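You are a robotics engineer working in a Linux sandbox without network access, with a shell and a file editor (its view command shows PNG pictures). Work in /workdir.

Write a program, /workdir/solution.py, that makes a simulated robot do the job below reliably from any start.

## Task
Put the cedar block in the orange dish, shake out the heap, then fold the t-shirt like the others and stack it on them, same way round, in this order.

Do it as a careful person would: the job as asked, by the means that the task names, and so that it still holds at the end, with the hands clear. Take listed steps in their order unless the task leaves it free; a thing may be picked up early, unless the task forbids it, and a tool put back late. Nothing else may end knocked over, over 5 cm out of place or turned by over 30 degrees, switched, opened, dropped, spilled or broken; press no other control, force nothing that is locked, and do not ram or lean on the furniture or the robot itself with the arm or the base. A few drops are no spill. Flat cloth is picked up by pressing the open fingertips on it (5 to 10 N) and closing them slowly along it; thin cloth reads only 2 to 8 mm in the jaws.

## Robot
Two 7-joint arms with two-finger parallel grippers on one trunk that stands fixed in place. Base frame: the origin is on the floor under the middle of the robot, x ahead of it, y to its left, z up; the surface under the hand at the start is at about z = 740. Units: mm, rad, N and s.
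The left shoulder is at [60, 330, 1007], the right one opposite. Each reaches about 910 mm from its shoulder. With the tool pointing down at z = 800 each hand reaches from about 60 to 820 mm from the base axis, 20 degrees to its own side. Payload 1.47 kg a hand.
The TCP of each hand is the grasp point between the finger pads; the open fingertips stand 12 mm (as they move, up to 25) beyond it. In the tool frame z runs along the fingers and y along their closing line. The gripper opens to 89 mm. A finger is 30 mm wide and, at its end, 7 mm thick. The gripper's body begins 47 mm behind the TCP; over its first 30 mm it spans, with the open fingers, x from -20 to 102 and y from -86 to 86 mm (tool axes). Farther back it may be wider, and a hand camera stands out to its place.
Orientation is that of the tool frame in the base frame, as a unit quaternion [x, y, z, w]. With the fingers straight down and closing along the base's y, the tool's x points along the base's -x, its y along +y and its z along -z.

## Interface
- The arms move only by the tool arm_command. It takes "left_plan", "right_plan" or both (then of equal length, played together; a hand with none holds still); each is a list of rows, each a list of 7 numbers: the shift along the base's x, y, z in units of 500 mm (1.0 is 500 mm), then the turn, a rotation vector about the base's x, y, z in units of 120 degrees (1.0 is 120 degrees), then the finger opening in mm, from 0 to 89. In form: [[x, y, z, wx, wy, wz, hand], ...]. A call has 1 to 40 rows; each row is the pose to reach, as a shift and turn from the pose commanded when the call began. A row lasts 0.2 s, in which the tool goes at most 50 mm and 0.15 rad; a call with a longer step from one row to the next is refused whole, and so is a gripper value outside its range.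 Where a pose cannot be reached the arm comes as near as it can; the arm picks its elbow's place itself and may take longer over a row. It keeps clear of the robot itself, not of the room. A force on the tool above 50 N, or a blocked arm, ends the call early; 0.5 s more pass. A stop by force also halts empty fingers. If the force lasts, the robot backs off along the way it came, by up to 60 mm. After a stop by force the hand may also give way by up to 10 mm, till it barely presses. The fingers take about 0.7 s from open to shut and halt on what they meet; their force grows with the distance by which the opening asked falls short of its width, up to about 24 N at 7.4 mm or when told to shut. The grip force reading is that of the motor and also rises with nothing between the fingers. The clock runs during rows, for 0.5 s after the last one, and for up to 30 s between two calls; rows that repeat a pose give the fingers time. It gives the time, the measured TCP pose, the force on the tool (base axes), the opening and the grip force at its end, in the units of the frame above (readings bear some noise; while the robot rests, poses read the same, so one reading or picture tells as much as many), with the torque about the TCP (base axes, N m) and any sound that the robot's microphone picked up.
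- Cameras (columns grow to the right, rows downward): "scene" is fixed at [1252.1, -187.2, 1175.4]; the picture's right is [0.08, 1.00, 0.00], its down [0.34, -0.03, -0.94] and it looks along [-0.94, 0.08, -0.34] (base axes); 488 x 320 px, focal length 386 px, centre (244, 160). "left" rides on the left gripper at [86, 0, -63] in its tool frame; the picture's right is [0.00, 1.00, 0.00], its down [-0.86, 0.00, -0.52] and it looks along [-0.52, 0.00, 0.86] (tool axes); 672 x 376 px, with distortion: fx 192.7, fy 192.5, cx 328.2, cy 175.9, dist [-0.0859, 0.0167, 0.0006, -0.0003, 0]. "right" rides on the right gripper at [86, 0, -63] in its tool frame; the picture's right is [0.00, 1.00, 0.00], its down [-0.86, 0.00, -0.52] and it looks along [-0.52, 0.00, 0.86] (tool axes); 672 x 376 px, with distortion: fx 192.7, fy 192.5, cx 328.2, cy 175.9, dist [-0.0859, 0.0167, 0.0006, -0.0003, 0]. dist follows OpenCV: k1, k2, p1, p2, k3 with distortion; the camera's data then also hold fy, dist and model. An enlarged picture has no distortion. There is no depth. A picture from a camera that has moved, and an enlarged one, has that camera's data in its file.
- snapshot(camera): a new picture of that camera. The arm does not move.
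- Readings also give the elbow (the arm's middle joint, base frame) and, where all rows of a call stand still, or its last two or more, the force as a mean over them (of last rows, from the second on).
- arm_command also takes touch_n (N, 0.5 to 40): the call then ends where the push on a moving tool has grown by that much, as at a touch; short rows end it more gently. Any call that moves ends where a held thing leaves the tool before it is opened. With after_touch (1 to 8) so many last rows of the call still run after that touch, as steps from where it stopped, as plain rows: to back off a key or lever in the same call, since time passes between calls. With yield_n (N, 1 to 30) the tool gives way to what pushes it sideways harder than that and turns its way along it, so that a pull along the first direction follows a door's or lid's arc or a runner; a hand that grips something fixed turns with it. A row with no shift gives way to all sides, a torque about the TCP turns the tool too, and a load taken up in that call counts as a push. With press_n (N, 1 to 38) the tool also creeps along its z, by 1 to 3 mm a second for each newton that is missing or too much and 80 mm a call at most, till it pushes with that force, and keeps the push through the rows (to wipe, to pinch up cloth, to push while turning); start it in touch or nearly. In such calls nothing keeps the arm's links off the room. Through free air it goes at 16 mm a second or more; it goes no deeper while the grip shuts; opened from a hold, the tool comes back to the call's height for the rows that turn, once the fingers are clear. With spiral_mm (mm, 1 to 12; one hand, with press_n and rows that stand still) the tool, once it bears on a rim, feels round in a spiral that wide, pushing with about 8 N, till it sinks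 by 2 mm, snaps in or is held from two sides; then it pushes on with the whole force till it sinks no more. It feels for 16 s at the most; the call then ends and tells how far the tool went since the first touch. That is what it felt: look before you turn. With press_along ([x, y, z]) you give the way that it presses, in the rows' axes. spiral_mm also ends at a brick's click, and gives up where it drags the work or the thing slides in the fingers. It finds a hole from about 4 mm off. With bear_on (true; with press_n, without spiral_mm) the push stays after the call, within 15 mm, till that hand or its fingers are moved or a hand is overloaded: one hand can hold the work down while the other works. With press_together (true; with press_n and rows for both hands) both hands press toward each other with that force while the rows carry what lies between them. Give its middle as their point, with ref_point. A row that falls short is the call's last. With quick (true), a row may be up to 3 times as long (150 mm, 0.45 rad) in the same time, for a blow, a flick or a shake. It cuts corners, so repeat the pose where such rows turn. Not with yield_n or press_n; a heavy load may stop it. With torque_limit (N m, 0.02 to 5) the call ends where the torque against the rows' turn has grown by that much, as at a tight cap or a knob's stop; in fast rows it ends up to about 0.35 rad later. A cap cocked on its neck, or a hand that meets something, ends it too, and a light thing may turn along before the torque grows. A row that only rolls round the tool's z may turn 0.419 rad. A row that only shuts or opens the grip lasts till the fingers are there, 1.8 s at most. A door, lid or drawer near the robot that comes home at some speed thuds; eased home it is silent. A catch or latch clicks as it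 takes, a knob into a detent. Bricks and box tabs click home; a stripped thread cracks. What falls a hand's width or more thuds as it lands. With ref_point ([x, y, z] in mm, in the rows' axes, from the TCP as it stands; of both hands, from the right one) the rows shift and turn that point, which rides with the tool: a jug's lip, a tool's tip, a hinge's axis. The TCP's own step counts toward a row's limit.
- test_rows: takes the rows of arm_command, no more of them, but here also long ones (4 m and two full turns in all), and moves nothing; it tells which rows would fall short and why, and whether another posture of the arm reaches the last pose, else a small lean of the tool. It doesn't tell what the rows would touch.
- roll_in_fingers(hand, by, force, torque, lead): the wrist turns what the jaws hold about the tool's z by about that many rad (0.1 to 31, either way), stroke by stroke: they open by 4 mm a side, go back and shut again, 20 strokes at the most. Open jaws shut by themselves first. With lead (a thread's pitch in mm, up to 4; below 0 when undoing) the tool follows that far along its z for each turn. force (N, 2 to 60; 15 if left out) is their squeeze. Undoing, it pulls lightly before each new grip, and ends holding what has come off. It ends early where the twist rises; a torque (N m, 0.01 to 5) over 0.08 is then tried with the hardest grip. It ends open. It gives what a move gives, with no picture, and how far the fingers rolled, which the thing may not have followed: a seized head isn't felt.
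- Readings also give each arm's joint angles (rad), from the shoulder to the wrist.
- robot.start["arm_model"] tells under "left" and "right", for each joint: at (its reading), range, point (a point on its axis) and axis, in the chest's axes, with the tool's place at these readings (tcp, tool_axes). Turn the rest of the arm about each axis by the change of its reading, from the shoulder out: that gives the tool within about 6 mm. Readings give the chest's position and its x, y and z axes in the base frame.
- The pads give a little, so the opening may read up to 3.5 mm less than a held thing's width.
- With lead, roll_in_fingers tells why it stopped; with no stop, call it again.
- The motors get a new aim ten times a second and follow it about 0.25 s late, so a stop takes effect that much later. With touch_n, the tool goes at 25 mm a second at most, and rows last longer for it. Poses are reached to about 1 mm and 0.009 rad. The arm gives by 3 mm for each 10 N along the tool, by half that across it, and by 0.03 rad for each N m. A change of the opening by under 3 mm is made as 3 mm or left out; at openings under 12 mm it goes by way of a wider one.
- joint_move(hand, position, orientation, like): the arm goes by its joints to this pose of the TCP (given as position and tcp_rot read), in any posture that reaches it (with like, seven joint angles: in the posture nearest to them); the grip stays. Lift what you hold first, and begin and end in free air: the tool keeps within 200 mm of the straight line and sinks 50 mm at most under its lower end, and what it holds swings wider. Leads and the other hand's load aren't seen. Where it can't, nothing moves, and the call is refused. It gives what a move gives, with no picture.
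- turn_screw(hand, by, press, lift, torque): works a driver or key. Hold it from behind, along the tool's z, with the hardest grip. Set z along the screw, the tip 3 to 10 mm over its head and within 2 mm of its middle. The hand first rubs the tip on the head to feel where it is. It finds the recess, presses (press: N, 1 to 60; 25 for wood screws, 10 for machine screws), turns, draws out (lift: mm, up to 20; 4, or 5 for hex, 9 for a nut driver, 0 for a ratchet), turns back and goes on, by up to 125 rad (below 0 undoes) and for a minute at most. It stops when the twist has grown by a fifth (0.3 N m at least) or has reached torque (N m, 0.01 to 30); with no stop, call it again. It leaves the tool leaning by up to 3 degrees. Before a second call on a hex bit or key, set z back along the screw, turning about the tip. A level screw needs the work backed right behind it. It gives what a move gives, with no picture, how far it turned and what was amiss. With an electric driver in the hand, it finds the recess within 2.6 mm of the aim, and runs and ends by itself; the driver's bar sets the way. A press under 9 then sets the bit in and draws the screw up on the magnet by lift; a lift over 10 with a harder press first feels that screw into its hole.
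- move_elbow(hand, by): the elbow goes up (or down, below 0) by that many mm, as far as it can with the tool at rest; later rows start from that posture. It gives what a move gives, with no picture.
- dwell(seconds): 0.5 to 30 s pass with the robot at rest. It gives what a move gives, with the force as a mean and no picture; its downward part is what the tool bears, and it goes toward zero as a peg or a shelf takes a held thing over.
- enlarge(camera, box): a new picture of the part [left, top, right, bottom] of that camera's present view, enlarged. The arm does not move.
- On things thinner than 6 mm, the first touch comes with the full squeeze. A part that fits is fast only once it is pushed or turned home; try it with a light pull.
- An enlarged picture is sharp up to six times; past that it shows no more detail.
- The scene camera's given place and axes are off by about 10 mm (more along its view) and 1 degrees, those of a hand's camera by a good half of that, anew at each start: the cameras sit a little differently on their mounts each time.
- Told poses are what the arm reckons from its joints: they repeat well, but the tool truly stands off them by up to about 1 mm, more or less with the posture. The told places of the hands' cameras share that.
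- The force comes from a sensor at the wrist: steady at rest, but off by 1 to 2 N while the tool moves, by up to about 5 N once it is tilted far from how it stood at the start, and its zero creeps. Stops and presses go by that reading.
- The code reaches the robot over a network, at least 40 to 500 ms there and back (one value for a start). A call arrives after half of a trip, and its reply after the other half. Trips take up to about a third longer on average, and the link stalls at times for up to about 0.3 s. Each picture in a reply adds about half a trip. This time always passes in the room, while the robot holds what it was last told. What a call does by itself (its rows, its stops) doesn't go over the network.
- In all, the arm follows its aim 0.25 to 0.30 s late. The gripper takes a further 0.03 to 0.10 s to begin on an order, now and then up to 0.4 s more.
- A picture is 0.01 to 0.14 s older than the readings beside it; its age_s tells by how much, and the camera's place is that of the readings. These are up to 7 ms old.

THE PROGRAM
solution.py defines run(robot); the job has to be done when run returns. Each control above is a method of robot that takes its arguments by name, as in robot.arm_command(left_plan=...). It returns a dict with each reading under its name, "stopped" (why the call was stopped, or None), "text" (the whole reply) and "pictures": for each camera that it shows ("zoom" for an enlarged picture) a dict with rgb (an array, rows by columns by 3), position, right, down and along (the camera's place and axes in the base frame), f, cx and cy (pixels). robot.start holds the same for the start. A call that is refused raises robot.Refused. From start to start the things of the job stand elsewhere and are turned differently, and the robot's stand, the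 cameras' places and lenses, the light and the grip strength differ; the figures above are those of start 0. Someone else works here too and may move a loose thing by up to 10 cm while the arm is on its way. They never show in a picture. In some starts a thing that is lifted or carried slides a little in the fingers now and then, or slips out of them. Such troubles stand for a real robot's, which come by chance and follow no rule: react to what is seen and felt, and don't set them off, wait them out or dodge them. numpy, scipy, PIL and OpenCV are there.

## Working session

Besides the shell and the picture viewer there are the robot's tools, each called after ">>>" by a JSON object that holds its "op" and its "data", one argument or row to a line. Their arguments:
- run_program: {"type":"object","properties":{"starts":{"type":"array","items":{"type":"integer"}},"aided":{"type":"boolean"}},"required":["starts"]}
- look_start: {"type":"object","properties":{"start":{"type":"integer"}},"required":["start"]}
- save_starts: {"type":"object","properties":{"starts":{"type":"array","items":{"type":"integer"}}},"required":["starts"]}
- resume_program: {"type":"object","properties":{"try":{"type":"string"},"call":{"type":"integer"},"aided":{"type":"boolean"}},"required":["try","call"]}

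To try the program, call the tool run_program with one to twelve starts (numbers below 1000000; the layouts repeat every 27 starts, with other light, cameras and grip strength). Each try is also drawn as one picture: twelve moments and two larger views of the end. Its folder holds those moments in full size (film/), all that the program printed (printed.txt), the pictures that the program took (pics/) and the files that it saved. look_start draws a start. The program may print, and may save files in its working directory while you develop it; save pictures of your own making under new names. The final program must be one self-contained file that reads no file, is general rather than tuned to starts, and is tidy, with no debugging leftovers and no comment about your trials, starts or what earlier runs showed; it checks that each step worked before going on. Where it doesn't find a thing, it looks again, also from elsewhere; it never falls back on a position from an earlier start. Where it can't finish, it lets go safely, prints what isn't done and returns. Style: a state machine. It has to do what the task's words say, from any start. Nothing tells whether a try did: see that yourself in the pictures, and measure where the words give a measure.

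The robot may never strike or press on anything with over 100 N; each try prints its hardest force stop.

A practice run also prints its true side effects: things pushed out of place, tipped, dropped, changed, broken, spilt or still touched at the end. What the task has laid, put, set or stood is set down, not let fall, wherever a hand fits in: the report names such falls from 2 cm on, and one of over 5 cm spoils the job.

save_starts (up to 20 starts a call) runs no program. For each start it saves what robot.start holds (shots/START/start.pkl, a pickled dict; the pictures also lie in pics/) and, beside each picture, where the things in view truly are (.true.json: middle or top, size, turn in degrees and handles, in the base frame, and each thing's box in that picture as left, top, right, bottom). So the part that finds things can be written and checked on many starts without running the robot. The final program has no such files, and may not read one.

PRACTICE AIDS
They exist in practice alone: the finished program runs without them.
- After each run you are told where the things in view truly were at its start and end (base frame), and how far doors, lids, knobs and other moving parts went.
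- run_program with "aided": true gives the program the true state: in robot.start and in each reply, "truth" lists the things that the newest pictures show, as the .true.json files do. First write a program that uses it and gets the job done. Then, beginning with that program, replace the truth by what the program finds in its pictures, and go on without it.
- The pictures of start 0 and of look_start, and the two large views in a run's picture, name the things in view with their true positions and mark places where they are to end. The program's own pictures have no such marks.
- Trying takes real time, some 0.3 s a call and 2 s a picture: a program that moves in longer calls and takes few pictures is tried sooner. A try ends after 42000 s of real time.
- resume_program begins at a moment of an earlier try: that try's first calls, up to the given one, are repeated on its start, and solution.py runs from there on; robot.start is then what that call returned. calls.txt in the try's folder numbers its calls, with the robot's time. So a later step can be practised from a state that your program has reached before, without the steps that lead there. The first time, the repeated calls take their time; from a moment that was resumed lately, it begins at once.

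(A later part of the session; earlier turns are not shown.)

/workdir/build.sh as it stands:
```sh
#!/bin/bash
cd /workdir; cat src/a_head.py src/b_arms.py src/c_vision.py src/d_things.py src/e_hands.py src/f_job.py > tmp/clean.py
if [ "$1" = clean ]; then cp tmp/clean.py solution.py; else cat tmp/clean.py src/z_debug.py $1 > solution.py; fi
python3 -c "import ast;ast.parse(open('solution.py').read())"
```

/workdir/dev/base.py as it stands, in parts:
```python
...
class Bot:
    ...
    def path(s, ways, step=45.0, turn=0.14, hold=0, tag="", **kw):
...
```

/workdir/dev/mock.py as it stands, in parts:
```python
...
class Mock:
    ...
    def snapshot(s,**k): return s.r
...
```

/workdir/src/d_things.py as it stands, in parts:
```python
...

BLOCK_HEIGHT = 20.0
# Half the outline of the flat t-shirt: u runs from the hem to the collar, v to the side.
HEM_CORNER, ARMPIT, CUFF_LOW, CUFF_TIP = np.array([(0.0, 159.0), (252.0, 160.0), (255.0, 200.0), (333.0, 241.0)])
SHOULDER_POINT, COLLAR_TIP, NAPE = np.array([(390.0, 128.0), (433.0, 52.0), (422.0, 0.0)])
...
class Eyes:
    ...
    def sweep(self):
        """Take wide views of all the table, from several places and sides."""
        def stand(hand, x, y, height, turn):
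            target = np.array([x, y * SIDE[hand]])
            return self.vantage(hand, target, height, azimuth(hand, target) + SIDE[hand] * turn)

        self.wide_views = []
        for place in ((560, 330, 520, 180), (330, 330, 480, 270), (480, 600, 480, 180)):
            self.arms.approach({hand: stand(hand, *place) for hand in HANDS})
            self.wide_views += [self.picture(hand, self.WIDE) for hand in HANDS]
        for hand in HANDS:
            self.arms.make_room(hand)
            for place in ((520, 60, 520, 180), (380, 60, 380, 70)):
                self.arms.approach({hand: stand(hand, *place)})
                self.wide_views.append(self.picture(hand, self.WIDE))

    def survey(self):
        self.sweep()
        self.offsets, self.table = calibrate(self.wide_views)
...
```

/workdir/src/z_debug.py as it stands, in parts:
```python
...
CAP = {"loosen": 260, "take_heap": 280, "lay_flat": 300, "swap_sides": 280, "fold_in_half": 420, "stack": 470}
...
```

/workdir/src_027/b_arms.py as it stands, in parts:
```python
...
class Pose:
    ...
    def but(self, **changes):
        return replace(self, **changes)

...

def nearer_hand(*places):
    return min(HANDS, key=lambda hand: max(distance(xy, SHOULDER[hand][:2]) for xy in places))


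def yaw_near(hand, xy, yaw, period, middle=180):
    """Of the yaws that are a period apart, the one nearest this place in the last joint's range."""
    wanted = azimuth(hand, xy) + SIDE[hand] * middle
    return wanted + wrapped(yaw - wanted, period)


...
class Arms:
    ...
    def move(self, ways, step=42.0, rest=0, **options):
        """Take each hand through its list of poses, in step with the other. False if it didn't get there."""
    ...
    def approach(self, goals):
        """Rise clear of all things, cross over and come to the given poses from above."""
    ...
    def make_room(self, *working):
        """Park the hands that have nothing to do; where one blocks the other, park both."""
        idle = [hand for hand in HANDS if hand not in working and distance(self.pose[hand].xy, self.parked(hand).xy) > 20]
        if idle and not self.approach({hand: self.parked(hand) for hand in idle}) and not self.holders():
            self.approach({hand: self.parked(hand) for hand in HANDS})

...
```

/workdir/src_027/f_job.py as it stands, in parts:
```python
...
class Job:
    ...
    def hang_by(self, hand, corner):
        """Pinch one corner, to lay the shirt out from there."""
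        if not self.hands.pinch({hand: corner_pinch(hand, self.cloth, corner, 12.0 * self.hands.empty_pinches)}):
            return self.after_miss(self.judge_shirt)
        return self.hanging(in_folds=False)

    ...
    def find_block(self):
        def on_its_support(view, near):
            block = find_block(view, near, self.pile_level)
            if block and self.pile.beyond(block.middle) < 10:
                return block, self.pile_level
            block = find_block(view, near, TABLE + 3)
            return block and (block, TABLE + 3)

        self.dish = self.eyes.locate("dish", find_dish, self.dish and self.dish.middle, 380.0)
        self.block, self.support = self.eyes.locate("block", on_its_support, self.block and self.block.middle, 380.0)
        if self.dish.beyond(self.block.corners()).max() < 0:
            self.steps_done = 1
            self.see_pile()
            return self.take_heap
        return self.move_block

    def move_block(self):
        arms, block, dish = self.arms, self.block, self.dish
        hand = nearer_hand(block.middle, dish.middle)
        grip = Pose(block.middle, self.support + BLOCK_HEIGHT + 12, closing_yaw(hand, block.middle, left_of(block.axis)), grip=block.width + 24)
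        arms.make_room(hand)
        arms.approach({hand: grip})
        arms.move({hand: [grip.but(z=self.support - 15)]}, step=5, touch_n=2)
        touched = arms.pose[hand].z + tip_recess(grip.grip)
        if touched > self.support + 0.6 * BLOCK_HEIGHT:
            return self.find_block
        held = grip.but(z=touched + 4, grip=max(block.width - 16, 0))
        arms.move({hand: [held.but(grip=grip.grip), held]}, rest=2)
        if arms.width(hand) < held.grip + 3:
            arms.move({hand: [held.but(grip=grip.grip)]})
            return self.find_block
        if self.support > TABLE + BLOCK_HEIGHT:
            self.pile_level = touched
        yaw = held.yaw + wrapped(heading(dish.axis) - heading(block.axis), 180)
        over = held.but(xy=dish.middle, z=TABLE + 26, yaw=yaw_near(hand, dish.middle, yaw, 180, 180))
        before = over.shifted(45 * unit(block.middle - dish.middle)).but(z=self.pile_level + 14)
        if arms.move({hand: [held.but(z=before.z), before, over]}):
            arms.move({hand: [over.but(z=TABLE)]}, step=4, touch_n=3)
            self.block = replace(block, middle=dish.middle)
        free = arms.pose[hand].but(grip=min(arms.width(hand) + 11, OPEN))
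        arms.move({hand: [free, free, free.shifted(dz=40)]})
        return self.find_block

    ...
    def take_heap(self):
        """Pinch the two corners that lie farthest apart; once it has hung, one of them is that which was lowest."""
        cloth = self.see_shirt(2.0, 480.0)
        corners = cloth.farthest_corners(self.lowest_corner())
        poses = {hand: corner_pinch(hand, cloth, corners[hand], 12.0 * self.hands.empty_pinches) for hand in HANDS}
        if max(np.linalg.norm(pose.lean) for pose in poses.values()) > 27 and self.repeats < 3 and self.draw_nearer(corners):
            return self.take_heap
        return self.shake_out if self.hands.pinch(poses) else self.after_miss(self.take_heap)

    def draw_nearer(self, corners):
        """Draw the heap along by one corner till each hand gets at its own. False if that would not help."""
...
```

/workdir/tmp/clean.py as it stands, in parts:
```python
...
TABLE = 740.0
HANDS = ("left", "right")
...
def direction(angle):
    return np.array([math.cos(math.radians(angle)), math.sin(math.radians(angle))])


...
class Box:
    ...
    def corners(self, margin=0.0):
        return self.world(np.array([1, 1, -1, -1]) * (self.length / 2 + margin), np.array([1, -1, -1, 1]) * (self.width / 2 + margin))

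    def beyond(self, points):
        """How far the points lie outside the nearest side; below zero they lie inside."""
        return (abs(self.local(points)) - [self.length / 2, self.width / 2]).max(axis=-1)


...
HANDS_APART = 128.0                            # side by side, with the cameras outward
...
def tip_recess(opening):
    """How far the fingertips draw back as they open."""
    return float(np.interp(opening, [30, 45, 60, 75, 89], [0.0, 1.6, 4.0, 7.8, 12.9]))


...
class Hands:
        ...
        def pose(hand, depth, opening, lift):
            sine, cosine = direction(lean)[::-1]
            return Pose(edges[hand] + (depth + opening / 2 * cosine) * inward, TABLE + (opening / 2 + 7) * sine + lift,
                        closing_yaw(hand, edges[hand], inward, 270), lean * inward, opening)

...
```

```bash
cd /workdir; cat src/z_debug.py dev/v9.py dev/v8.py; cat dev/lib.py; cat dev/mock.py; cat dev/mrec.py; ls dev
```

```text
# ======== development only
import pickle, time, os, re, traceback
START = int((re.findall(r"start(\d+)", os.getcwd()) or [0])[0])
CAP = {"loosen": 260, "take_heap": 280, "lay_flat": 300, "swap_sides": 280, "fold_in_half": 420, "stack": 470}
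T0 = time.time(); STATE = {"n": 0, "truth": None, "name": ""}
def log(*a):
    with open("log.txt", "a") as f: print(*a, file=f)
def fmt(p): return str(np.round(p.vector()).astype(int).tolist()).replace(" ", "")
def shirt_truth(T):
    t = [t for t in T or [] if "pink" in t["name"]]
    return {k: t[0][k] for k in ("own_corners", "neck", "lies_open", "top_z")} if t else None
_note0 = Arms._note
def _note(self, r, grips):
    _note0(self, r, grips)
    log(f"  t={r['time']:.1f} R{time.time()-T0:.0f}", *[f"{h[0]}{fmt(self.pose[h])} w{self.width(h)} F{np.round(r[h+'_contact_force']).astype(int).tolist()} J{np.round(r[h+'_joint angles'][:3],1).tolist()}".replace(', ',',') for h in (grips or HANDS)],
        (r["stopped"] or "")[:75], *[l[:200] for l in r["text"].split("\n") if "reach" in l or "Sound" in l or "sound" in l])
Arms._note = _note
def _picture(self, hand, box):
    r = self.robot.enlarge(camera=hand, box=box); p = r["pictures"]["zoom"]
    view = View(hand, p, self.table_tints[hand]); view.remount(self.offsets[hand])
    STATE["n"] += 1; name = f"v{STATE['n']:02d}_{STATE['name']}"
    if box != self.WIDE or self.table is not None:
        pickle.dump((p, r.get("truth"), hand, self.offsets[hand]), open(name + ".pkl", "wb")); log("  view", name, hand, shirt_truth(r.get("truth")) or "")
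    return view
Eyes.picture = _picture
def _wrap(name):
    f = getattr(Job, name)
    def g(self):
        STATE["name"] = name; STATE["n"] += 1
        log(f"== {name} t={self.arms.reply['time']:.1f} R{time.time()-T0:.0f} calls={STATE.get('calls')}")
        keep = {k: v for k, v in vars(self).items() if k not in ("arms", "hands", "eyes", "cloth") and not callable(v)}
        keep = {k: (("Box", vars(v)) if isinstance(v, Box) else v) for k, v in keep.items()}
        pickle.dump((name, keep, self.eyes.offsets, self.eyes.table and vars(self.eyes.table)), open(f"s{STATE['n']:02d}_{name}.state", "wb"))
        if self.arms.reply["time"] > CAP.get(name, 9999): raise GiveUp("time cap")
        return f(self)
    g.__name__ = name; setattr(Job, name, g)
for _n in [n for n, f in vars(Job).items() if callable(f) and f.__code__.co_argcount == 1 and not f.__code__.co_flags & 4 and not n.startswith(("see_", "_")) and n not in ("is_laid", "next_flap", "leave_off", "tray_is_away", "lowest_corner", "hanging")]: _wrap(_n)
class Counted:
    def __init__(s, r): s.r = r; s.start = r.start; s.Refused = r.Refused; STATE["calls"] = 0
    def __getattr__(s, n):
        def f(**k):
            STATE["calls"] += 1
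            return getattr(s.r, n)(**k)
        return f
def restore(job, path):
    name, keep, job.eyes.offsets, table = pickle.load(open(path, "rb"))
    job.eyes.table = Box(**table)
    for k, v in keep.items(): setattr(job, k, Box(**v[1]) if isinstance(v, tuple) and v and isinstance(v[0], str) else v)
    for h in HANDS:
        if job.arms.reply[h + "_gripper_force"] > 10: job.arms.pose[h] = job.arms.pose[h].but(grip=0.0)
    return getattr(job, name)
def _packet(self, axis, f=Cloth.packet):
    b = f(self, axis); log("  packet", b.middle.round(), round(heading(b.axis), 1), round(b.length), round(b.width), "out", round(b.beyond(self.outline).max())); return b
Cloth.packet = _packet
_run0 = run
def run(robot):
    if "setup" in globals(): setup()
    if "resume" in globals(): return resume(Job(Counted(robot)))
    _run0(Counted(robot))
CAP.clear(); CAP.update({"loosen": 700, "take_heap": 760, "lay_flat": 780, "swap_sides": 700, "rehang": 700})
CAP.clear(); CAP.update({"loosen": 760, "take_heap": 800, "lay_flat": 820, "swap_sides": 760, "rehang": 760, "spread_sleeves": 700, "fold_in_half": 800, "stack": 860})
def once(state, instead, when=lambda following: True, before=None):
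    f = getattr(Job, state)
    def g(self):
        following = f(self)
        if not STATE.get(state + instead) and when(following and following.__name__):
            STATE[state + instead] = True; log("  TEST", instead, "; verdict was", following and following.__name__)
            if before: before()
            return getattr(self, instead)
        return following
    g.__name__ = state; setattr(Job, state, g)
if START in (147, 148, 149): once("check_stack", "loosen", before=lambda: CAP.update(spread_sleeves=0))
if START in (150, 151): once("line_up", "loosen")
if START in (152, 153): once("judge_shirt", "swap_sides", lambda n: n == "spread_sleeves")
if START in (157, 158): once("judge_shirt", "loosen")
if START in (147, 150): once("spread_sleeves", "lay_flat")
FAULT = {154: ("lay_flat", 3, 3, "right"), 155: ("fold_in_half", 17, 9, "left"), 156: ("stack", 4, 2, "right")}.get(START)
_move = Arms.move
def _faulty(self, ways, *a, **k):
    if FAULT and not STATE.get("faulted") and STATE["name"] == FAULT[0] and "press_n" not in k and self.holding(*ways):
        n, keep, hand = len(next(iter(ways.values()))), FAULT[2], FAULT[3]
        if n == FAULT[1] and len(ways) == 2 and all(w[-1].grip == 0 for w in ways.values()) and max(w[-1].z for w in ways.values()) > TABLE + 24:
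            STATE["faulted"] = True; log("  TEST DROP", hand)
            _move(self, {h: w[:keep] for h, w in ways.items()}, *a, **k)
            _move(self, {hand: [self.pose[hand].but(grip=40.0)]}, rest=3)
            _move(self, {hand: [self.pose[hand].but(grip=0.0)]})
            return False
    return _move(self, ways, *a, **k)
Arms.move = _faulty
import sys,glob,pickle,time,os
os.system('cd /workdir; cat src/a_head.py src/b_arms.py src/c_vision.py src/d_things.py src/e_hands.py src/f_job.py > tmp/clean.py')
exec(compile(open('/workdir/tmp/clean.py').read(),'/workdir/tmp/clean.py','exec'))
np.set_printoptions(precision=1,suppress=True,linewidth=200)
def load(d,n,h=None):
    p,T=pickle.load(open(f'{d}/{n}.pkl','rb')); return View(h or n[:-1],p),T
import json,functools
from PIL import Image
def loadpic(f):
    j=json.load(open(f+'.json')); j['rgb']=np.array(Image.open(f+'.png').convert('RGB')); return j
@functools.lru_cache(None)
def gains_of(d,h): return table_tint(loadpic(f'{d}/pics/000_{h}')['rgb'])
def loadv(f):
    p,T,h,off=pickle.load(open(f,'rb')); v=View(h,p,gains_of(os.path.dirname(f),h)); v.remount(off); return v,T
def loads(f):
    name,keep,off,table=pickle.load(open(f,'rb'))
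    return {k:(Box(**v[1]) if isinstance(v,tuple) and v and isinstance(v[0],str) else v) for k,v in keep.items()}
def thing(T,k): return ([t for t in T or [] if k in t['name']]+[None])[0]
exec(open('/workdir/dev/t_v.py').read().split('\n',1)[1])
exec(open('/workdir/dev/lib.py').read())
import json
class Refused(Exception): pass
class Mock:
    Refused=Refused
    def __init__(s,n):
        s.start=pickle.load(open(f'shots/{n}/start.pkl','rb')); s.r=dict(s.start); s.rows=0; s.calls=0; s.job=None; s.state=''; s.warn={}; s.t={}
    def w(s,k,v):
        k=s.state+':'+k; s.warn[k]=max(s.warn.get(k,0),round(v))
    def joint_move(s,**k): return s.r
    def snapshot(s,**k): return s.r
    def arm_command(s,**k):
        r=dict(s.r); r['stopped']=None; s.calls+=1; track={}
        for h in HANDS:
            P=k.get(h+'_plan')
            if P is None: continue
            P=np.array(P); assert 1<=len(P)<=40
            q=3 if k.get('quick') else 1
            d=np.diff(np.vstack([np.zeros(3),P[:,:3]*500]),axis=0); R=Rotation.from_rotvec(np.vstack([np.zeros(3),P[:,3:6]*math.radians(120)]))
            a=(R[1:]*R[:-1].inv()).magnitude()
            if np.linalg.norm(d,axis=1).max()>50*q: s.w('STEP',np.linalg.norm(d,axis=1).max())
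            if a.max()>0.15*q: s.w('TURN',a.max()*100)
            p0=np.array(s.r[h+'_position']); R0=Rotation.from_quat(s.r[h+'_tcp_rot']); yaw=s.job.arms.pose[h].yaw; track[h]=[]
            for i,row in enumerate(P):
                pos=p0+row[:3]*500; rot=R[i+1]*R0
                f=rot.apply([0,0,1]); tip=pos+25*f
                lean=math.degrees(math.acos(np.clip(-f[2],-1,1)))*unit(f[:2]); y=heading((tilt(lean).inv()*rot).apply([-1,0,0])); yaw+=wrapped(y-yaw)
                pose=Pose(tip[:2],tip[2],yaw,lean); track[h].append(pose)
                j=SIDE[h]*(yaw-azimuth(h,tip[:2]))
                if not 12<j<348: s.w('J7'+h[0],abs(j-180))
                if out_of_reach(h,pose)>8: s.w('reach'+h[0],out_of_reach(h,pose))
                if tip[2]<770 and np.linalg.norm(lean)>22 and s.state not in('stack','fold_sides'): s.w('lowlean'+h[0],np.linalg.norm(lean))
                if k.get('touch_n') and s.state=='move_block' and tip[2]<(782 if row[6]>50 else 748): r['stopped']='touch'; break
                if k.get('touch_n') and s.state in('line_up','return_tray') and tip[2]<728: r['stopped']='touch'; break
            r[h+'_position']=pos.tolist(); r[h+'_tcp_rot']=rot.as_quat().tolist(); r[h+'_joint angles']=[0]*6+[math.radians(j-180)]
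            r[h+'_grip_width']=max(P[-1,6],3.0) if s.state!='move_block' else max(P[-1,6],37)
            n=len(P)
        for i in range(n):
            ps=[(track[h][min(i,len(track[h])-1)] if h in track else s.job.arms.pose[h]) for h in HANDS]
            pts=[np.array([p.behind_tip(l) for l in (90,180,270)]+[p.behind_tip(90)+p.rotation().apply([70,0,0])]) for p in ps]
            g=np.linalg.norm(pts[0][:,None]-pts[1],axis=2).min()
            if g<120: s.w('close',120-g)
        s.t[s.state]=s.t.get(s.state,0)+n*0.2+0.8
        s.r=r; return r
def synth(frame,half,white=False):
    half=np.array(half); poly=np.vstack([half,half[::-1]*(1,-1)])
    W=frame.world(*poly.T); org=W.mean(axis=0)-460; rgb=np.zeros((613,613,3),'u1'); rgb[:]=(110,135,150)
    cv2.fillPoly(rgb,[np.round((W-org)/1.5).astype('i4')],(220,130,160))
    if white: cv2.circle(rgb,tuple(np.round((frame.world(150)-org)/1.5).astype(int).tolist()),25,(230,230,230),-1)
    top=Map(rgb,org,1.5); return Cloth(top,top.patches(top.shirt,8000,gap=8)[0],frame.world(150) if white else None)
FULL=[(0,0),HEM_CORNER,ARMPIT,CUFF_LOW,CUFF_TIP,SHOULDER_POINT,COLLAR_TIP,NAPE]
def truth(n):
    T={}
    for f in glob.glob(f'shots/{n}/pics/*.true.json'):
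        J=json.load(open(f)); J=J if isinstance(J,list) else J.get('things',J.get('truth'))
        for t in J: T.setdefault(t['name'],t)
    return list(T.values())
def synth2(frame,left,right,white=False):
    poly=np.vstack([left,np.array(right)[::-1]*(1,-1)])
    W=frame.world(*poly.T); org=W.mean(axis=0)-460; rgb=np.zeros((613,613,3),'u1'); rgb[:]=(110,135,150)
    cv2.fillPoly(rgb,[np.round((W-org)/1.5).astype('i4')],(220,130,160))
    top=Map(rgb,org,1.5); return Cloth(top,top.patches(top.shirt,8000,gap=8)[0],None)
HALF1=[(0,0),(0,91),(60,100),(245,160),(245,198),(318,245),SHOULDER_POINT,COLLAR_TIP,NAPE]
HALF2=[(0,0),(0,91),(408,93),COLLAR_TIP,NAPE]
PACK=[(-112,0),(-112,92),(87,94),(112,52),(101,0)]
def go(n,face=True,script=None):
    T=truth(n); m=Mock(n); job=Job(m); m.job=job
    ctr=lambda k:np.array(thing(T,k).get('centre') or thing(T,k).get('top'))[:2]
    pile=Box(ctr('teal'),direction(thing(T,'teal')['yaw']+90),217,180); dish=Box(ctr('dish'),direction(thing(T,'dish')['yaw']),120,90); tray=ctr('teal')
    job.eyes.table=Box(np.array([min(175+50*round((tray[0]-345)/50),325)+400,tray[1]+830-650]),direction(90),1300,800)
    job.eyes.survey=job.eyes.sweep; job.eyes.picture=lambda h,b:None
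    S={'last':None,'n':0}; C=pickle.load(open('tmp/cal016.pkl','rb'))
    def locate(colour,find,near=None,height=420.0,hand=None):
        if colour=='pile': th=job.pile or pile
        elif colour=='dish': th=dish
        elif colour=='block': th=(Box(dish.middle,dish.axis,70,38),743) if S['last']=='move_block' else (Box(ctr('block'),direction(thing(T,'block')['yaw']),70,38),786)
        else:
            L=S['last']
            if m.state=='take_heap':
                k=n if n in C else 0
                p,TT=pickle.load(open(f'runs/016_start{k}/heap.pkl','rb')); v=View('left',p); v.remount(C[k]['left'])
                c=lambda TT:np.array(thing(TT,'pink').get('centre') or thing(TT,'pink').get('top'))[:2]
                sh=c(T)-c(truth(k)); v.place=v.place+np.r_[sh,0]; top=v.overhead(c(T),460,742,1.5); o=top.patches(top.shirt,8000,gap=8)[0]
                if L=='take_heap':
                    mv=job.shirt_at-Cloth(top,o).middle; mv=mv+40*unit(mv); o=o+mv; top.origin=top.origin+mv; m.warn['drag']=mv.round().tolist()
                th=Cloth(top,o)
            elif m.state=='judge_shirt' and L=='shake_out': th=synth(Box(job.shirt_at+(150,0),direction(175)),[(0,0),HEM_CORNER,(200,170),(280,245),(300,0)],face)
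            elif m.state=='judge_shirt': m.warn['lane']=job.shirt_at[1]; th=synth(Box(job.shirt_at-(220,0),direction(2)),[(0,0),HEM_CORNER,ARMPIT,(258,188),(345,200),(345,165),SHOULDER_POINT,COLLAR_TIP,NAPE])
            elif m.state=='spread_sleeves': th=synth(job.frame,FULL)
            elif m.state=='fold_sides':
                S['n']+=1; th=synth2(job.frame,*[(FULL,HALF1),(FULL,HALF2),(HALF1,HALF2),(HALF2,HALF2)][min(S['n']-1,3)])
            elif m.state in('line_up','loosen'): th=synth(Box(job.shirt_at,job.frame.axis if job.frame.axis[0]>0 else direction(172)),PACK)
            elif m.state=='check_stack': th=synth(Box(job.pile.world(*[(15,0),(0,14),(-16,0),(0,0)][min(job.repeats,3)]),job.pile.axis),PACK,True)
            else: th=synth(Box(job.shirt_at,job.pile.axis),PACK,True)
        at=th[0].middle if isinstance(th,tuple) else th.middle
        looking=hand or nearer_hand(at); job.arms.make_room(looking); job.arms.approach({looking:job.eyes.vantage(looking,at,height,180)})
        return th
    job.eyes.locate=locate
    st=job.survey; seq=[]
    while st and len(seq)<40:
        S['last']=m.state; m.state=st.__name__; seq.append(m.state); nx=st(); job.repeats=job.repeats+1 if nx==st else 0; st=nx
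        if m.state=='stack': m.warn['at']=(job.frame.middle.round().tolist(),job.pile.middle.round().tolist(),round(job.pile.middle[1]-pile.middle[1]))
    job.leave_off()
    print(n,len(seq),m.calls,str(m.warn).replace('np.float64','').replace("'",""))
    return m,seq
if __name__=='__main__':
    for n in ([int(a) for a in sys.argv[1:]] or range(27)):
        try:
            m,seq=go(n%27)
        except Exception as e:
            import traceback; print(n,traceback.format_exc()[-700:])
    print(seq,{k:round(v) for k,v in m.t.items()})
# run the recovery states once against the mock arms
exec(open('/workdir/dev/mock.py').read().split("if __name__")[0])
num=lambda f:int(os.path.basename(f)[1:].split('_')[0])
for s,view,state in ((136,'v52','loosen'),(143,'v51','loosen'),(140,'v29','take_heap'),(140,'v40','rehang'),(141,'v28','swap_sides'),(139,'v38','lay_flat'),(137,'v57','rehang'),(135,'v93','loosen')):
    d=f'runs/025_start{s}'; f=glob.glob(f'{d}/{view}_*.pkl')[0]; v,T=loadv(f)
    sf=[g for g in sorted(glob.glob(d+'/s*.state'),key=num) if num(g)<num(f)][-1]; st=loads(sf)
    m=Mock(s%27); job=Job(m); m.job=job; vars(job).update(st); job.eyes.table=Box(**pickle.load(open(sf,'rb'))[3]); job.repeats=0
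    c=job.cloth=Cloth.find(v,job.shirt_at,job.shirt_level+4); job.see_shirt=lambda *a,**k:c
    job.frame=c.hem() or c.lying_open(); nx=getattr(job,state); seq=[]
    while nx.__name__!='judge_shirt' and len(seq)<4:
        m.state=nx.__name__; seq.append(m.state); nx=nx(); seq.append(str({h:np.round(p.xy).tolist() for h,p in job.arms.pose.items() if p.z<900}))
    print(s,view,seq,m.warn)
base.py
blk.py
c1.py
cast.py
cast2.py
cf.py
cov.py
e1.py
e10.py
e2.py
e3.py
e4.py
e5.py
e6.py
e7.py
e8.py
e9.py
ends.py
ends2.py
fin.py
gw.py
jd.py
lib.py
mock.py
mont.py
mrec.py
msk.py
near.py
onp.py
out.py
pk.py
seq.py
sf.py
sl.py
slv.py
st.sh
stress.py
strip.py
swp.py
t49.py
t_cal.py
t_cal2.py
t_col.py
t_d.py
t_dish.py
t_h.py
t_syn.py
t_v.py
v1.py
v2.py
v3.py
v4.py
v5.py
v6.py
v7.py
v8.py
v9.py
viz.py
zm.py
```

```bash
cd /workdir; python3 - <<'EOF'
import re
p='src/f_job.py'; s=open(p).read()
s=s.replace("""        if self.dish.beyond(self.block.corners()).max() < 0:""","""        if self.dish.beyond(self.block.corners()).max() < -DISH_RIM:""")
s=s.replace("""        arms.make_room(hand)
        arms.approach({hand: grip})
        arms.move({hand: [grip.but(z=self.support - 15)]}, step=5, touch_n=2)
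        touched = arms.pose[hand].z + tip_recess(grip.grip)
        if touched > self.support + 0.6 * BLOCK_HEIGHT:
            return self.find_block
""","""        # A block on the dish's rim is gripped above that rim, so that the dish stays behind.
        lowest = TABLE + DISH_HEIGHT - 3 if dish.beyond(block.middle) < DISH_RIM else self.support - 12
        arms.make_room(hand)
        arms.approach({hand: grip})
        arms.move({hand: [grip.but(z=lowest - tip_recess(grip.grip))]}, step=5, touch_n=2)
        touched = arms.pose[hand].z + tip_recess(grip.grip)
        if touched > max(self.support + 0.6 * BLOCK_HEIGHT, lowest + 6):
            return self.find_block
""")
s=s.replace("""        over = held.but(xy=dish.middle, z=TABLE + 26, yaw=yaw_near(hand, dish.middle, yaw, 180, 180))
""","""        over = held.but(xy=dish.middle, z=TABLE + DISH_HEIGHT + 10, yaw=yaw_near(hand, dish.middle, yaw, 180))
""")
s=s.replace("""        if max(np.linalg.norm(pose.lean) for pose in poses.values()) > 27 and self.repeats < 3 and self.draw_nearer(corners):
""","""        if clearance(*poses.values()) < HANDS_APART:
            hand = nearer_hand(cloth.middle)
            return self.hang_by(hand, corners[hand])
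        if max(np.linalg.norm(pose.lean) for pose in poses.values()) > 27 and self.repeats < 3 and self.draw_nearer(corners):
""")
open(p,'w').write(s)
p='src/d_things.py'; s=open(p).read()
s=s.replace("""BLOCK_HEIGHT = 20.0
""","""BLOCK_HEIGHT = 20.0
DISH_HEIGHT, DISH_RIM = 16.0, 8.0
""")
open(p,'w').write(s)
p='src/b_arms.py'; s=open(p).read()
s=s.replace("""def nearer_hand(*places):""",'''def clearance(first, second):
    """The least distance, seen from above, between two hands from their fingers to their cameras."""
    first, second = (np.linspace(pose.xy, pose.xy - 70 * direction(pose.yaw), 3) for pose in (first, second))
    return np.linalg.norm(first[:, None] - second, axis=2).min()


def nearer_hand(*places):''')
open(p,'w').write(s)
EOF
diff -r src src_027; cat dev/near.py; cat dev/blk.py; python3 dev/mock.py 0 1 2 3 7 11 2>&1 | tail -12
```

```text
diff -r src/b_arms.py src_027/b_arms.py
74,79d73
< def clearance(first, second):
<     """The least distance, seen from above, between two hands from their fingers to their cameras."""
<     first, second = (np.linspace(pose.xy, pose.xy - 70 * direction(pose.yaw), 3) for pose in (first, second))
<     return np.linalg.norm(first[:, None] - second, axis=2).min()
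< 
< 
diff -r src/c_vision.py src_027/c_vision.py
3c3
< TABLE_TINT, DIMMEST_TABLE = (-0.2, 0.09), 120.0
---
> TABLE_TINT = (-0.2, 0.09)
12,21c12,13
< def table_tint(rgb):
<     """Roughly the tint in which a camera above the table shows its top: that of the bluer half of the view."""
<     warm, cold, light = tints(rgb[len(rgb) // 4:-len(rgb) // 4])
<     lit = light > math.log(70)
<     table = lit & (cold - warm > np.median((cold - warm)[lit]))
<     return np.median(warm[table]), np.median(cold[table])
< 
< 
< def without_cast(rgb, tint):
<     """The picture with its colours balanced on the table top, which has roughly this tint in it."""
---
> def without_cast(rgb):
>     """The picture with its colours balanced on the table top."""
23,31c15,19
<     table = (np.hypot(warm - tint[0], cold - tint[1]) < 0.15) & (light > math.log(50))
<     lift = 0.0
<     if table.mean() > 0.04:
<         tint = np.median(warm[table]), np.median(cold[table])
<         lift = max(math.log(DIMMEST_TABLE) - np.median(light[table]), 0.0)
<     gains = np.exp(lift + np.array([TABLE_TINT[0] - tint[0], 0.0, TABLE_TINT[1] - tint[1]]))
<     balanced = np.clip((rgb + 8.0) * gains - 8, 0, 255).astype(np.uint8)
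<     # An overexposed red or blue is taken to be no darker than the green beside it.
<     return np.where(rgb < 250, balanced, np.maximum(balanced, balanced[..., 1:2]))
---
>     table = (cold - warm > 0.03) & (warm > -0.45) & (warm < -0.03) & (cold > -0.1) & (light > math.log(70))
>     if table.mean() < 0.04:
>         return rgb
>     gains = np.exp([TABLE_TINT[0] - np.median(warm[table]), 0.0, TABLE_TINT[1] - np.median(cold[table])])
>     return np.clip((rgb + 8.0) * gains - 8, 0, 255).astype(np.uint8)
37,38c25,26
<     def __init__(self, hand, picture, tint):
<         self.hand, self.rgb = hand, without_cast(picture["rgb"], tint)
---
>     def __init__(self, hand, picture):
>         self.hand, self.rgb = hand, without_cast(picture["rgb"])
diff -r src/d_things.py src_027/d_things.py
4d3
< DISH_HEIGHT, DISH_RIM = 16.0, 8.0
188d186
<         self.table_tints = {hand: table_tint(robot.start["pictures"][hand]["rgb"]) for hand in HANDS}
205c203
<         view = View(hand, self.robot.enlarge(camera=hand, box=box)["pictures"]["zoom"], self.table_tints[hand])
---
>         view = View(hand, self.robot.enlarge(camera=hand, box=box)["pictures"]["zoom"])
diff -r src/f_job.py src_027/f_job.py
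142c142
<         if self.dish.beyond(self.block.corners()).max() < -DISH_RIM:
---
>         if self.dish.beyond(self.block.corners()).max() < 0:
152,153d151
<         # A block on the dish's rim is gripped above that rim, so that the dish stays behind.
<         lowest = TABLE + DISH_HEIGHT - 3 if dish.beyond(block.middle) < DISH_RIM else self.support - 12
156c154
<         arms.move({hand: [grip.but(z=lowest - tip_recess(grip.grip))]}, step=5, touch_n=2)
---
>         arms.move({hand: [grip.but(z=self.support - 15)]}, step=5, touch_n=2)
158c156
<         if touched > max(self.support + 0.6 * BLOCK_HEIGHT, lowest + 6):
---
>         if touched > self.support + 0.6 * BLOCK_HEIGHT:
168c166
<         over = held.but(xy=dish.middle, z=TABLE + DISH_HEIGHT + 10, yaw=yaw_near(hand, dish.middle, yaw, 180))
---
>         over = held.but(xy=dish.middle, z=TABLE + 26, yaw=yaw_near(hand, dish.middle, yaw, 180, 180))
184,186d181
<         if clearance(*poses.values()) < HANDS_APART:
<             hand = nearer_hand(cloth.middle)
<             return self.hang_by(hand, corners[hand])
diff -r src/z_debug.py src_027/z_debug.py
22c22
<     view = View(hand, p, self.table_tints[hand]); view.remount(self.offsets[hand])
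---
>     view = View(hand, p); view.remount(self.offsets[hand])
exec(open('/workdir/dev/lib.py').read())
import re
rows=[]
for f in sorted(glob.glob('runs/0[12]*_start*/log.txt')):
    st=''
    for l in open(f):
        if l.startswith('=='): st=l.split()[1]
        m=re.findall(r'[lr]\[([-\d,]+)\] w[\d.]+ F\[([-\d,]+)\]',l)
        if len(m)==2 and st=='take_heap':
            P=[np.array(eval(a)) for a,_ in m]; F=[np.array(eval(b)) for _,b in m]
            if 770<P[0][2]<800 and 770<P[1][2]<800 and P[0][6]==40:
                seg=[np.array([p[:2]-p[4:6]*1.6+t*direction(p[3]+180) for t in (0,35,70)]) for p in P]
                rows.append((np.linalg.norm(seg[0][:,None]-seg[1],axis=2).min(),distance(P[0][:2],P[1][:2]),np.linalg.norm(F[0][:2]),f[5:-8]))
rows.sort(); print(len(rows))
for r in rows[:12]: print(np.round(r[:3]),r[3])
exec(open('/workdir/dev/lib.py').read())
num=lambda f:int(os.path.basename(f)[1:].split('_')[0])
out=[]
for d in sorted(glob.glob('runs/02[4-9]_start*')):
    S=sorted(glob.glob(d+'/s*_take_heap.state'),key=num)
    if S: k=loads(S[0]); out.append(f"{d[-3:]}:{k['dish'].beyond(k['block'].corners()).max():.0f}({len(glob.glob(d+'/s*_move_block.state'))})")
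print(*out)
    self.cloth = self.eyes.locate("shirt", lambda view, near: Cloth.find(view, near, level), self.shirt_at, height, hand)
                 ~~~~~~~~~~~~~~~~^^^^^^^^^^^^^^^^^^^^^^^^^^^^^^^^^^^^^^^^^^^^^^^^^^^^^^^^^^^^^^^^^^^^^^^^^^^^^^^^^^^^^^^^
  File "/workdir/dev/mock.py", line 81, in locate
    p,TT=pickle.load(open(f'runs/016_start{k}/heap.pkl','rb')); v=View('left',p); v.remount(C[k]['left'])
                                                                  ~~~~^^^^^^^^^^
TypeError: View.__init__() missing 1 required positional argument: 'tint'

Traceback (most recent call last):
  File "/workdir/dev/mock.py", line 112, in <module>
    print(seq,{k:round(v) for k,v in m.t.items()})
          ^^^
NameError: name 'seq' is not defined. Did you mean: 'set'?
```

```bash
cd /workdir; sed -i "s/v=View('left',p); v.remount(C\[k\]\['left'\])/v=View('left',p,TABLE_TINT); v.remount(C[k]['left'])/" dev/mock.py; sed -i "s/return View(h or n\[:-1\],p),T/return View(h or n[:-1],p,TABLE_TINT),T/" dev/lib.py; python3 dev/mock.py 2>&1 | cut -c1-260 | tail -30; python3 dev/mrec.py 2>&1 | cut -c1-250 | tail; python3 dev/blk.py
```

```text
0 22 124 {survey:J7r: 171, lane: (0.0), at: ([354.0, -1.0], [354.0, -265.0], 226)}
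1 21 116 {lane: (65.0), stack:J7l: 174, at: ([350.0, -0.0], [404.0, -336.0], 0)}
2 22 123 {drag: [-90.0, -43.0], lane: (55.0), at: ([395.0, -0.0], [467.0, -330.0], 0)}
3 21 117 {survey:J7r: 176, lane: (0.0), at: ([350.0, -0.0], [333.0, -358.0], 0)}
4 23 130 {drag: [-135.0, -37.0], lane: (45.0), at: ([449.0, -1.0], [499.0, -265.0], 69)}
5 21 116 {lane: (15.0), at: ([350.0, -0.0], [349.0, -370.0], 0)}
6 22 124 {survey:J7r: 170, lane: (0.0), at: ([354.0, -1.0], [399.0, -265.0], 141)}
7 21 116 {lane: (55.0), at: ([350.0, -0.0], [415.0, -331.0], 0)}
8 22 120 {lane: (-60.0), at: ([399.0, -1.0], [450.0, -265.0], 361)}
9 23 130 {drag: [-159.0, -15.0], lane: (25.0), at: ([449.0, -1.0], [504.0, -265.0], 115)}
10 22 120 {lane: (-50.0), at: ([354.0, -1.0], [401.0, -265.0], 352)}
11 22 121 {drag: [-94.0, -58.0], lane: (115.0), at: ([395.0, -0.0], [450.0, -279.0], 0)}
12 22 123 {lane: (0.0), at: ([354.0, -1.0], [419.0, -265.0], 181)}
13 22 123 {lane: (0.0), stack:J7l: 170, at: ([354.0, -1.0], [362.0, -265.0], 168)}
14 22 122 {drag: [-153.0, -129.0], take_heap:lowleanr: 24, lay_flat:reachr: 14, lane: (165.0), fold_in_half:lowleanr: 32, at: ([445.0, 30.0], [500.0, -234.0], 0)}
15 22 119 {lane: (-115.0), at: ([354.0, -1.0], [399.0, -265.0], 418)}
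16 22 123 {drag: [-57.0, -40.0], lane: (10.0), at: ([350.0, -0.0], [408.0, -376.0], 0)}
17 22 123 {lane: (0.0), at: ([399.0, -1.0], [465.0, -265.0], 134)}
18 22 123 {lane: (20.0), at: ([399.0, -1.0], [433.0, -265.0], 96)}
19 22 124 {lane: (10.0), at: ([354.0, -1.0], [407.0, -265.0], 109)}
20 22 124 {take_heap:lowleanr: 26, lane: (15.0), at: ([399.0, -1.0], [469.0, -265.0], 105)}
21 22 123 {survey:J7r: 174, lane: (0.0), at: ([399.0, -1.0], [436.0, -265.0], 188)}
22 23 135 {drag: [-160.0, -300.0], lay_flat:reachr: 14, lane: (330.0), fold_in_half:lowleanr: 42, fold_in_half:reachr: 13, at: ([350.0, 165.0], [335.0, -100.0], -84)}
23 22 124 {survey:J7r: 179, lane: (0.0), at: ([354.0, -1.0], [399.0, -265.0], 187)}
24 23 125 {drag: [-126.0, 33.0], lane: (-170.0), at: ([399.0, -51.0], [441.0, -315.0], 423)}
25 21 116 {lane: (0.0), at: ([350.0, -0.0], [346.0, -353.0], 0)}
26 22 122 {drag: [-108.0, -90.0], lay_flat:reachr: 14, lane: (165.0), fold_in_half:lowleanr: 32, at: ([445.0, 25.0], [499.0, -238.0], 0)}
['survey', 'find_block', 'move_block', 'find_block', 'take_heap', 'take_heap', 'shake_out', 'judge_shirt', 'lay_flat', 'judge_shirt', 'spread_sleeves', 'spread_sleeves', 'fold_sides', 'fold_sides', 'fold_sides', 'fold_sides', 'fold_sides', 'fold_in_half', 'lin
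136 v52 ['loosen', "{'right': [437.0, -264.0]}", 'lay_trailing', "{'right': [420.0, -143.0]}"] {}
143 v51 ['loosen', "{'left': [484.0, 54.0]}", 'lay_trailing', "{'left': [446.0, 168.0]}"] {}
140 v29 ['take_heap', "{'left': [430.0, 201.0], 'right': [408.0, -234.0]}", 'shake_out', "{'left': [227.0, 333.0], 'right': [227.0, -233.0]}"] {}
140 v40 ['rehang', "{'left': [374.0, 180.0]}", 'lay_trailing', "{'left': [420.0, 368.0]}"] {}
141 v28 ['swap_sides', "{'left': [566.0, -162.0]}", 'lay_trailing', "{'left': [420.0, 328.0]}"] {'swap_sides:J7r': 170}
139 v38 ['lay_flat', "{'left': [337.0, 178.0], 'right': [337.0, -98.0]}"] {}
137 v57 ['rehang', "{'left': [514.0, 102.0]}", 'lay_trailing', "{'left': [445.0, 413.0]}"] {}
135 v93 ['loosen', "{'left': [306.0, 133.0]}", 'lay_trailing', "{'left': [420.0, 263.0]}"] {'loosen:J7r': 171}
110:-23(1) 112:-26(1) 114:-24(1) 116:-24(1) 118:-21(1) 119:-25(1) 120:-24(1) 124:-23(1) 128:-23(1) 129:-25(1) 131:-24(1) 134:-24(1) 135:-24(1) 136:-22(1) 137:-25(1) 138:-25(1) 139:-24(1) 140:-22(1) 141:-23(1) 142:-22(1) 143:-21(1) 144:-23(1) 145:-25(1) 146:-24(1) 147:-23(1) 148:-25(1) 149:-23(1) 150:-20(1) 151:-24(1) 152:-25(1) 153:-22(1) 154:-24(1) 155:-25(1) 156:-25(1) 157:-25(1) 158:-21(1) 159:-25(1) 160:-23(1) 161:-26(1) 162:-22(2) 163:-25(1) 164:-24(1) 165:-26(1) 166:-25(1) 167:-23(1) 168:-22(2) 169:-1(2) 170:-26(2)
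```

```bash
cd /workdir; ./build.sh clean; python3 - <<'EOF'
import ast,re,collections
src=open('/workdir/solution.py').read(); t=ast.parse(src)
names=set()
for n in ast.walk(t):
    if isinstance(n,(ast.FunctionDef,ast.ClassDef)): names.add(n.name)
    if isinstance(n,ast.Name) and isinstance(n.ctx,ast.Store): names.add(n.id)
    if isinstance(n,ast.Attribute) and isinstance(n.ctx,ast.Store): names.add(n.attr)
    if isinstance(n,ast.arg): names.add(n.arg)
for k in sorted(names):
    c=len(re.findall(r'\b'+k+r'\b',src))
    if c<2: print('unused',k)
print(max(len(l) for l in src.split('\n')), len(src.split('\n')), sum(len(l)>130 for l in src.split('\n')))
EOF
python3 -m pyflakes solution.py 2>&1 | head; cat dev/stress.py; cat dev/st.sh
```

```text
144 1376 15
python3.13: No module named pyflakes
# stress.py run start... : perception under altered cameras
exec(open('/workdir/dev/lib.py').read())
np.set_printoptions(precision=1)
num=lambda f:int(os.path.basename(f)[1:].split('_')[0])
rng=np.random.default_rng(0)
def alter(g=(1,1,1),blur=0,noise=0):
    def f(rgb):
        a=rgb.astype('f4')
        if blur: a=cv2.GaussianBlur(a,(0,0),blur*rgb.shape[1]/672)
        a=a*np.array(g,'f4')
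        if noise: a=a+cv2.GaussianBlur(rng.normal(0,noise*2,a.shape).astype('f4'),(0,0),0.6)
        return np.clip(a,0,255).astype('u1')
    return f
ALT=dict(same=alter(),blue=alter((.72,1,1.25)),red=alter((1.35,1,.75)),red2=alter((1.22,.92,.72)),red3=alter((1.18,1,.88)),green=alter((.8,1.1,.8)),magenta=alter((1.15,.88,1.15)),bright=alter((1.3,)*3),dark=alter((.55,)*3),blur=alter(blur=1.6),noise=alter(noise=8))
if os.environ.get('ALT'): ALT={k:ALT[k] for k in ['same']+os.environ['ALT'].split(',')}
def results(d,f):
    tint={h:table_tint(f(loadpic(f'{d}/pics/000_{h}')['rgb'])) for h in HANDS}; out={}
    Z=sorted(glob.glob(d+'/pics/*_zoom.json'))[:10]; views=[]
    for z,h in zip(Z,['left','right']*3+['left']*2+['right']*2):
        p=loadpic(z[:-5]); p['rgb']=f(p['rgb']); views.append(View(h,p,tint[h]))
    try: off,table=calibrate(views)
    except GiveUp: return {}
    out['table']=np.r_[table.middle,table.length,table.width]
    eyes=Eyes.__new__(Eyes); eyes.table=table
    for c in ('pile','dish','block','shirt'):
        s=eyes.spot(c,views); out['spot'+c]=None if s is None else s/8
    S=sorted(glob.glob(d+'/s*.state'),key=num)
    for vf in sorted(glob.glob(d+'/v*.pkl'),key=num)[:45]:
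        p,T,h,_=pickle.load(open(vf,'rb')); p=dict(p,rgb=f(p['rgb'])); v=View(h,p,tint[h]); v.remount(off[h])
        if v.focal<200: continue
        n=os.path.basename(vf)[:-4]; nxt=[s for s in S if num(s)>num(vf)]
        if not nxt: continue
        k=loads(nxt[0]); box=lambda b:None if b is None else np.r_[b.middle,b.length,b.width]
        if 'survey' in n: out[n]=box(find_pile(v,k['pile'].middle,k['pile_level']))
        elif 'find_block' in n:
            out[n+'d']=box(find_dish(v,k['dish'].middle)); out[n+'b']=box(find_block(v,k['block'].middle,k['support']))
        else:
            c=Cloth.find(v,v.ground(v.centre[None]-(0,60))[0],k['shirt_level']+5); out[n]=c and c.outline
            out[n+'daisy']=c and c.daisy
    return out
for s in sys.argv[2:]:
    d=f'runs/{sys.argv[1]}_start{s}'; ref=None
    for name,f in ALT.items():
        r=results(d,f)
        if ref is None: ref=r; print(s,'table',r['table'],'none:',[k for k,a in r.items() if a is None and 'daisy' not in k and 'find_block' not in k]); continue
        bad=[]; worst=0
        for k,a in ref.items():
            b=r.get(k)
            if a is None:
                if b is not None and 'daisy' in k: bad.append(k+':extra')
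                continue
            if b is None: bad.append(k+':lost'); continue
            e=max(cKDTree(a).query(b)[0].max(),cKDTree(b).query(a)[0].max()) if a.ndim==2 else abs(a-b).max()
            if e>8: bad.append(f'{k}:{e:.0f}')
            else: worst=max(worst,e)
        print(' ',name,f'{worst:.0f}',*bad)
#!/bin/bash
# usage: st.sh run starts... : the states in short
r=$1; shift
for s in "$@"; do echo -n "$s: "; grep -h -E "^==|TEST|view v[0-9]+_judge" runs/${r}_start$s/log.txt | sed -E 's/^== //; s/ R[0-9]+ calls=.*//; s/ t=/@/; s/\.[0-9]$//; s/^ *view (v[0-9]+).*/[\1]/; s/judge_shirt@[0-9]+//; s/^ *TEST /!/; s/ ; verdict was /~/; s/(survey|find_block|move_block)@[0-9]+//; s/take_heap@[0-9]+/take/; s/spread_sleeves@[0-9]+/sp/; s/fold_sides@[0-9]+/fs/; s/lay_trailing@[0-9]+/trail/; s/shake_out@[0-9]+/shake/' | tr '\n' ' ' | tr -s ' '; echo; done
```

```bash
cd /workdir; ls runs/027_start169 | head -30; ls runs/027_start169/pics | head -20; grep -n -E "^==" runs/027_start169/log.txt | head -12; sed -n 1,75p runs/027_start169/calls.txt | cut -c1-110; cat dev/v5.py | head -30
```

```text
calls.txt
film
film.png
log.txt
pics
printed.txt
s01_survey.state
s100_lay_trailing.state
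s101_judge_shirt.state
s107_take_heap.state
s113_shake_out.state
s114_lay_trailing.state
s115_judge_shirt.state
s119_take_heap.state
s121_shake_out.state
s122_lay_trailing.state
s123_judge_shirt.state
s127_take_heap.state
s131_shake_out.state
s132_judge_shirt.state
s136_take_heap.state
s138_shake_out.state
s139_lay_trailing.state
s13_find_block.state
s140_judge_shirt.state
s144_take_heap.state
s148_shake_out.state
s149_judge_shirt.state
s153_take_heap.state
s155_shake_out.state
000_left.json
000_left.png
000_right.json
000_right.png
000_scene.json
000_scene.png
006_zoom.json
006_zoom.png
007_zoom.json
007_zoom.png
009_zoom.json
009_zoom.png
010_zoom.json
010_zoom.png
013_zoom.json
013_zoom.png
014_zoom.json
014_zoom.png
017_zoom.json
017_zoom.png
1:== survey t=0.0 R0 calls=0
17:== find_block t=33.4 R101 calls=25
22:== move_block t=37.8 R112 calls=29
30:== find_block t=53.0 R158 calls=36
35:== move_block t=58.1 R172 calls=40
39:== find_block t=64.0 R187 calls=43
46:== take_heap t=70.4 R209 calls=49
57:== shake_out t=93.7 R861 calls=59
60:== lay_trailing t=99.3 R1082 calls=61
67:== judge_shirt t=118.3 R1581 calls=67
76:== take_heap t=126.0 R1609 calls=75
87:== take_heap t=138.2 R1653 calls=85
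1 0.9 s joint_move
2 2.5 s joint_move
3 5.5 s arm_command
4 6.7 s arm_command
5 6.8 s enlarge
6 7.0 s enlarge
7 9.4 s arm_command
8 9.6 s enlarge
9 9.8 s enlarge
10 11.9 s arm_command
11 12.0 s enlarge
12 12.2 s enlarge
13 14.0 s arm_command
14 16.3 s arm_command
15 16.5 s enlarge
16 19.1 s arm_command
17 19.2 s enlarge
18 22.8 s arm_command
19 24.7 s arm_command
20 27.0 s arm_command
21 27.2 s enlarge
22 29.8 s arm_command
23 30.0 s enlarge
24 33.4 s arm_command
25 33.6 s enlarge
26 35.6 s arm_command
27 35.8 s enlarge
28 37.8 s arm_command
29 38.0 s enlarge
30 39.8 s arm_command
31 40.9 s arm_command
32 43.4 s arm_command
33 45.3 s arm_command
34 49.0 s arm_command
35 50.7 s arm_command
36 53.0 s arm_command
37 56.2 s arm_command
38 56.5 s enlarge
39 58.1 s arm_command
40 58.2 s enlarge
41 60.7 s arm_command
42 62.0 s arm_command
43 64.0 s arm_command
44 66.5 s arm_command
45 66.7 s enlarge
46 68.3 s arm_command
47 68.6 s enlarge
48 70.4 s arm_command
49 70.6 s enlarge
50 72.7 s arm_command
51 75.6 s arm_command
52 75.7 s enlarge
53 76.0 s enlarge
54 78.4 s arm_command
55 78.6 s enlarge
56 82.5 s arm_command
57 84.7 s arm_command
58 86.0 s arm_command
59 93.7 s arm_command
60 97.2 s arm_command
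61 99.3 s arm_command
62 101.6 s arm_command
63 104.9 s arm_command
64 108.4 s arm_command
65 111.3 s arm_command
66 116.4 s arm_command
67 118.3 s arm_command
68 121.2 s arm_command
69 121.4 s enlarge
70 121.7 s enlarge
71 123.5 s arm_command
72 123.7 s enlarge
73 124.0 s enlarge
74 126.0 s arm_command
75 126.2 s enlarge
def _scene(self):
    robot = self.arms.robot; c = robot.start["pictures"]["scene"]
    p = np.mean([self.arms.pose[h].vector()[:3] for h in HANDS], axis=0); p[2] = max(p[2] - 110, 810)
    d = p - c["position"]; x = c["cx"] + c["f"] * (d @ c["right"]) / (d @ c["along"]); y = c["cy"] + c["f"] * (d @ c["down"]) / (d @ c["along"])
    x = int(np.clip(x, 100, 388)); y = int(np.clip(y, 75, 245))
    r = robot.enlarge(camera="scene", box=[x - 100, y - 75, x + 100, y + 75]); STATE["n"] += 1
    cv2.imwrite(f"n{STATE['n']:02d}.png", r["pictures"]["zoom"]["rgb"][..., ::-1]); log("  note", shirt_truth(r.get("truth")))
Hands.note = _scene
```

```bash
cd /workdir; cat > dev/v10.py <<'EOF'
CAP.clear(); CAP.update({"take_heap": 0})
_run1 = run
def run(robot):
    if not all(h in robot.start.get("pictures", {}) for h in HANDS):
        robot.start["pictures"] = {h: robot.snapshot(camera=h)["pictures"][h] for h in HANDS}
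        robot.start["pictures"] = {h: {"rgb": np.array(cv2.imread(f"/workdir/runs/027_start169/pics/000_{h}.png")[..., ::-1])} for h in HANDS} if os.path.exists("/workdir/runs/027_start169/pics/000_left.png") else robot.start["pictures"]
    _run1(robot)
EOF
./build.sh dev/v10.py
```

```text
(no output)
```

>>> {"op": "resume_program", "data": {
  "try": "027_start169",
  "call": 43,
  "aided": true
}}

```text
start 169: the program ran to its end; ended at 125 s after 44 calls; force stops 0; side effects: none; picture: runs/033_start169/film.png
truly, at the start (base frame, mm): cedar block middle [416.0, -332.0, 796.0], turned 176.0 degrees; orange dish top [621.0, -326.0, 743.0], turned -87.0 degrees; pink daisy t-shirt middle [645.0, 288.0, 772.0], its own corners (two of the hem, then the upper outer ends) [[652.0, 209.0, 741.0], [641.0, 281.0, 741.0], [741.0, 342.0, 741.0], [570.0, 230.0, 741.0]], the middle of its top edge [664.0, 373.0, 745.0], 20% lying open; folded teal t-shirt middle [415.0, -331.0, 776.0], turned -93.0 degrees; folded yellow t-shirt middle [414.0, -330.0, 755.0], turned -95.0 degrees; shirt tray middle [413.0, -327.0, 744.0], turned -94.0 degrees; orange dish middle [621.0, -326.0, 748.0], turned -87.0 degrees
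truly, at the end (base frame, mm): cedar block middle [620.0, -329.0, 754.0], turned 94.0 degrees; orange dish top [621.0, -327.0, 743.0], turned -86.0 degrees; pink daisy t-shirt middle [645.0, 288.0, 772.0], its own corners (two of the hem, then the upper outer ends) [[652.0, 209.0, 741.0], [641.0, 281.0, 741.0], [741.0, 342.0, 741.0], [570.0, 230.0, 741.0]], the middle of its top edge [664.0, 373.0, 745.0], 20% lying open; folded teal t-shirt middle [415.0, -331.0, 776.0], turned -92.0 degrees
Stopped: time cap
Not done: shaking out the heap, folding the t-shirt, stacking the t-shirt
```

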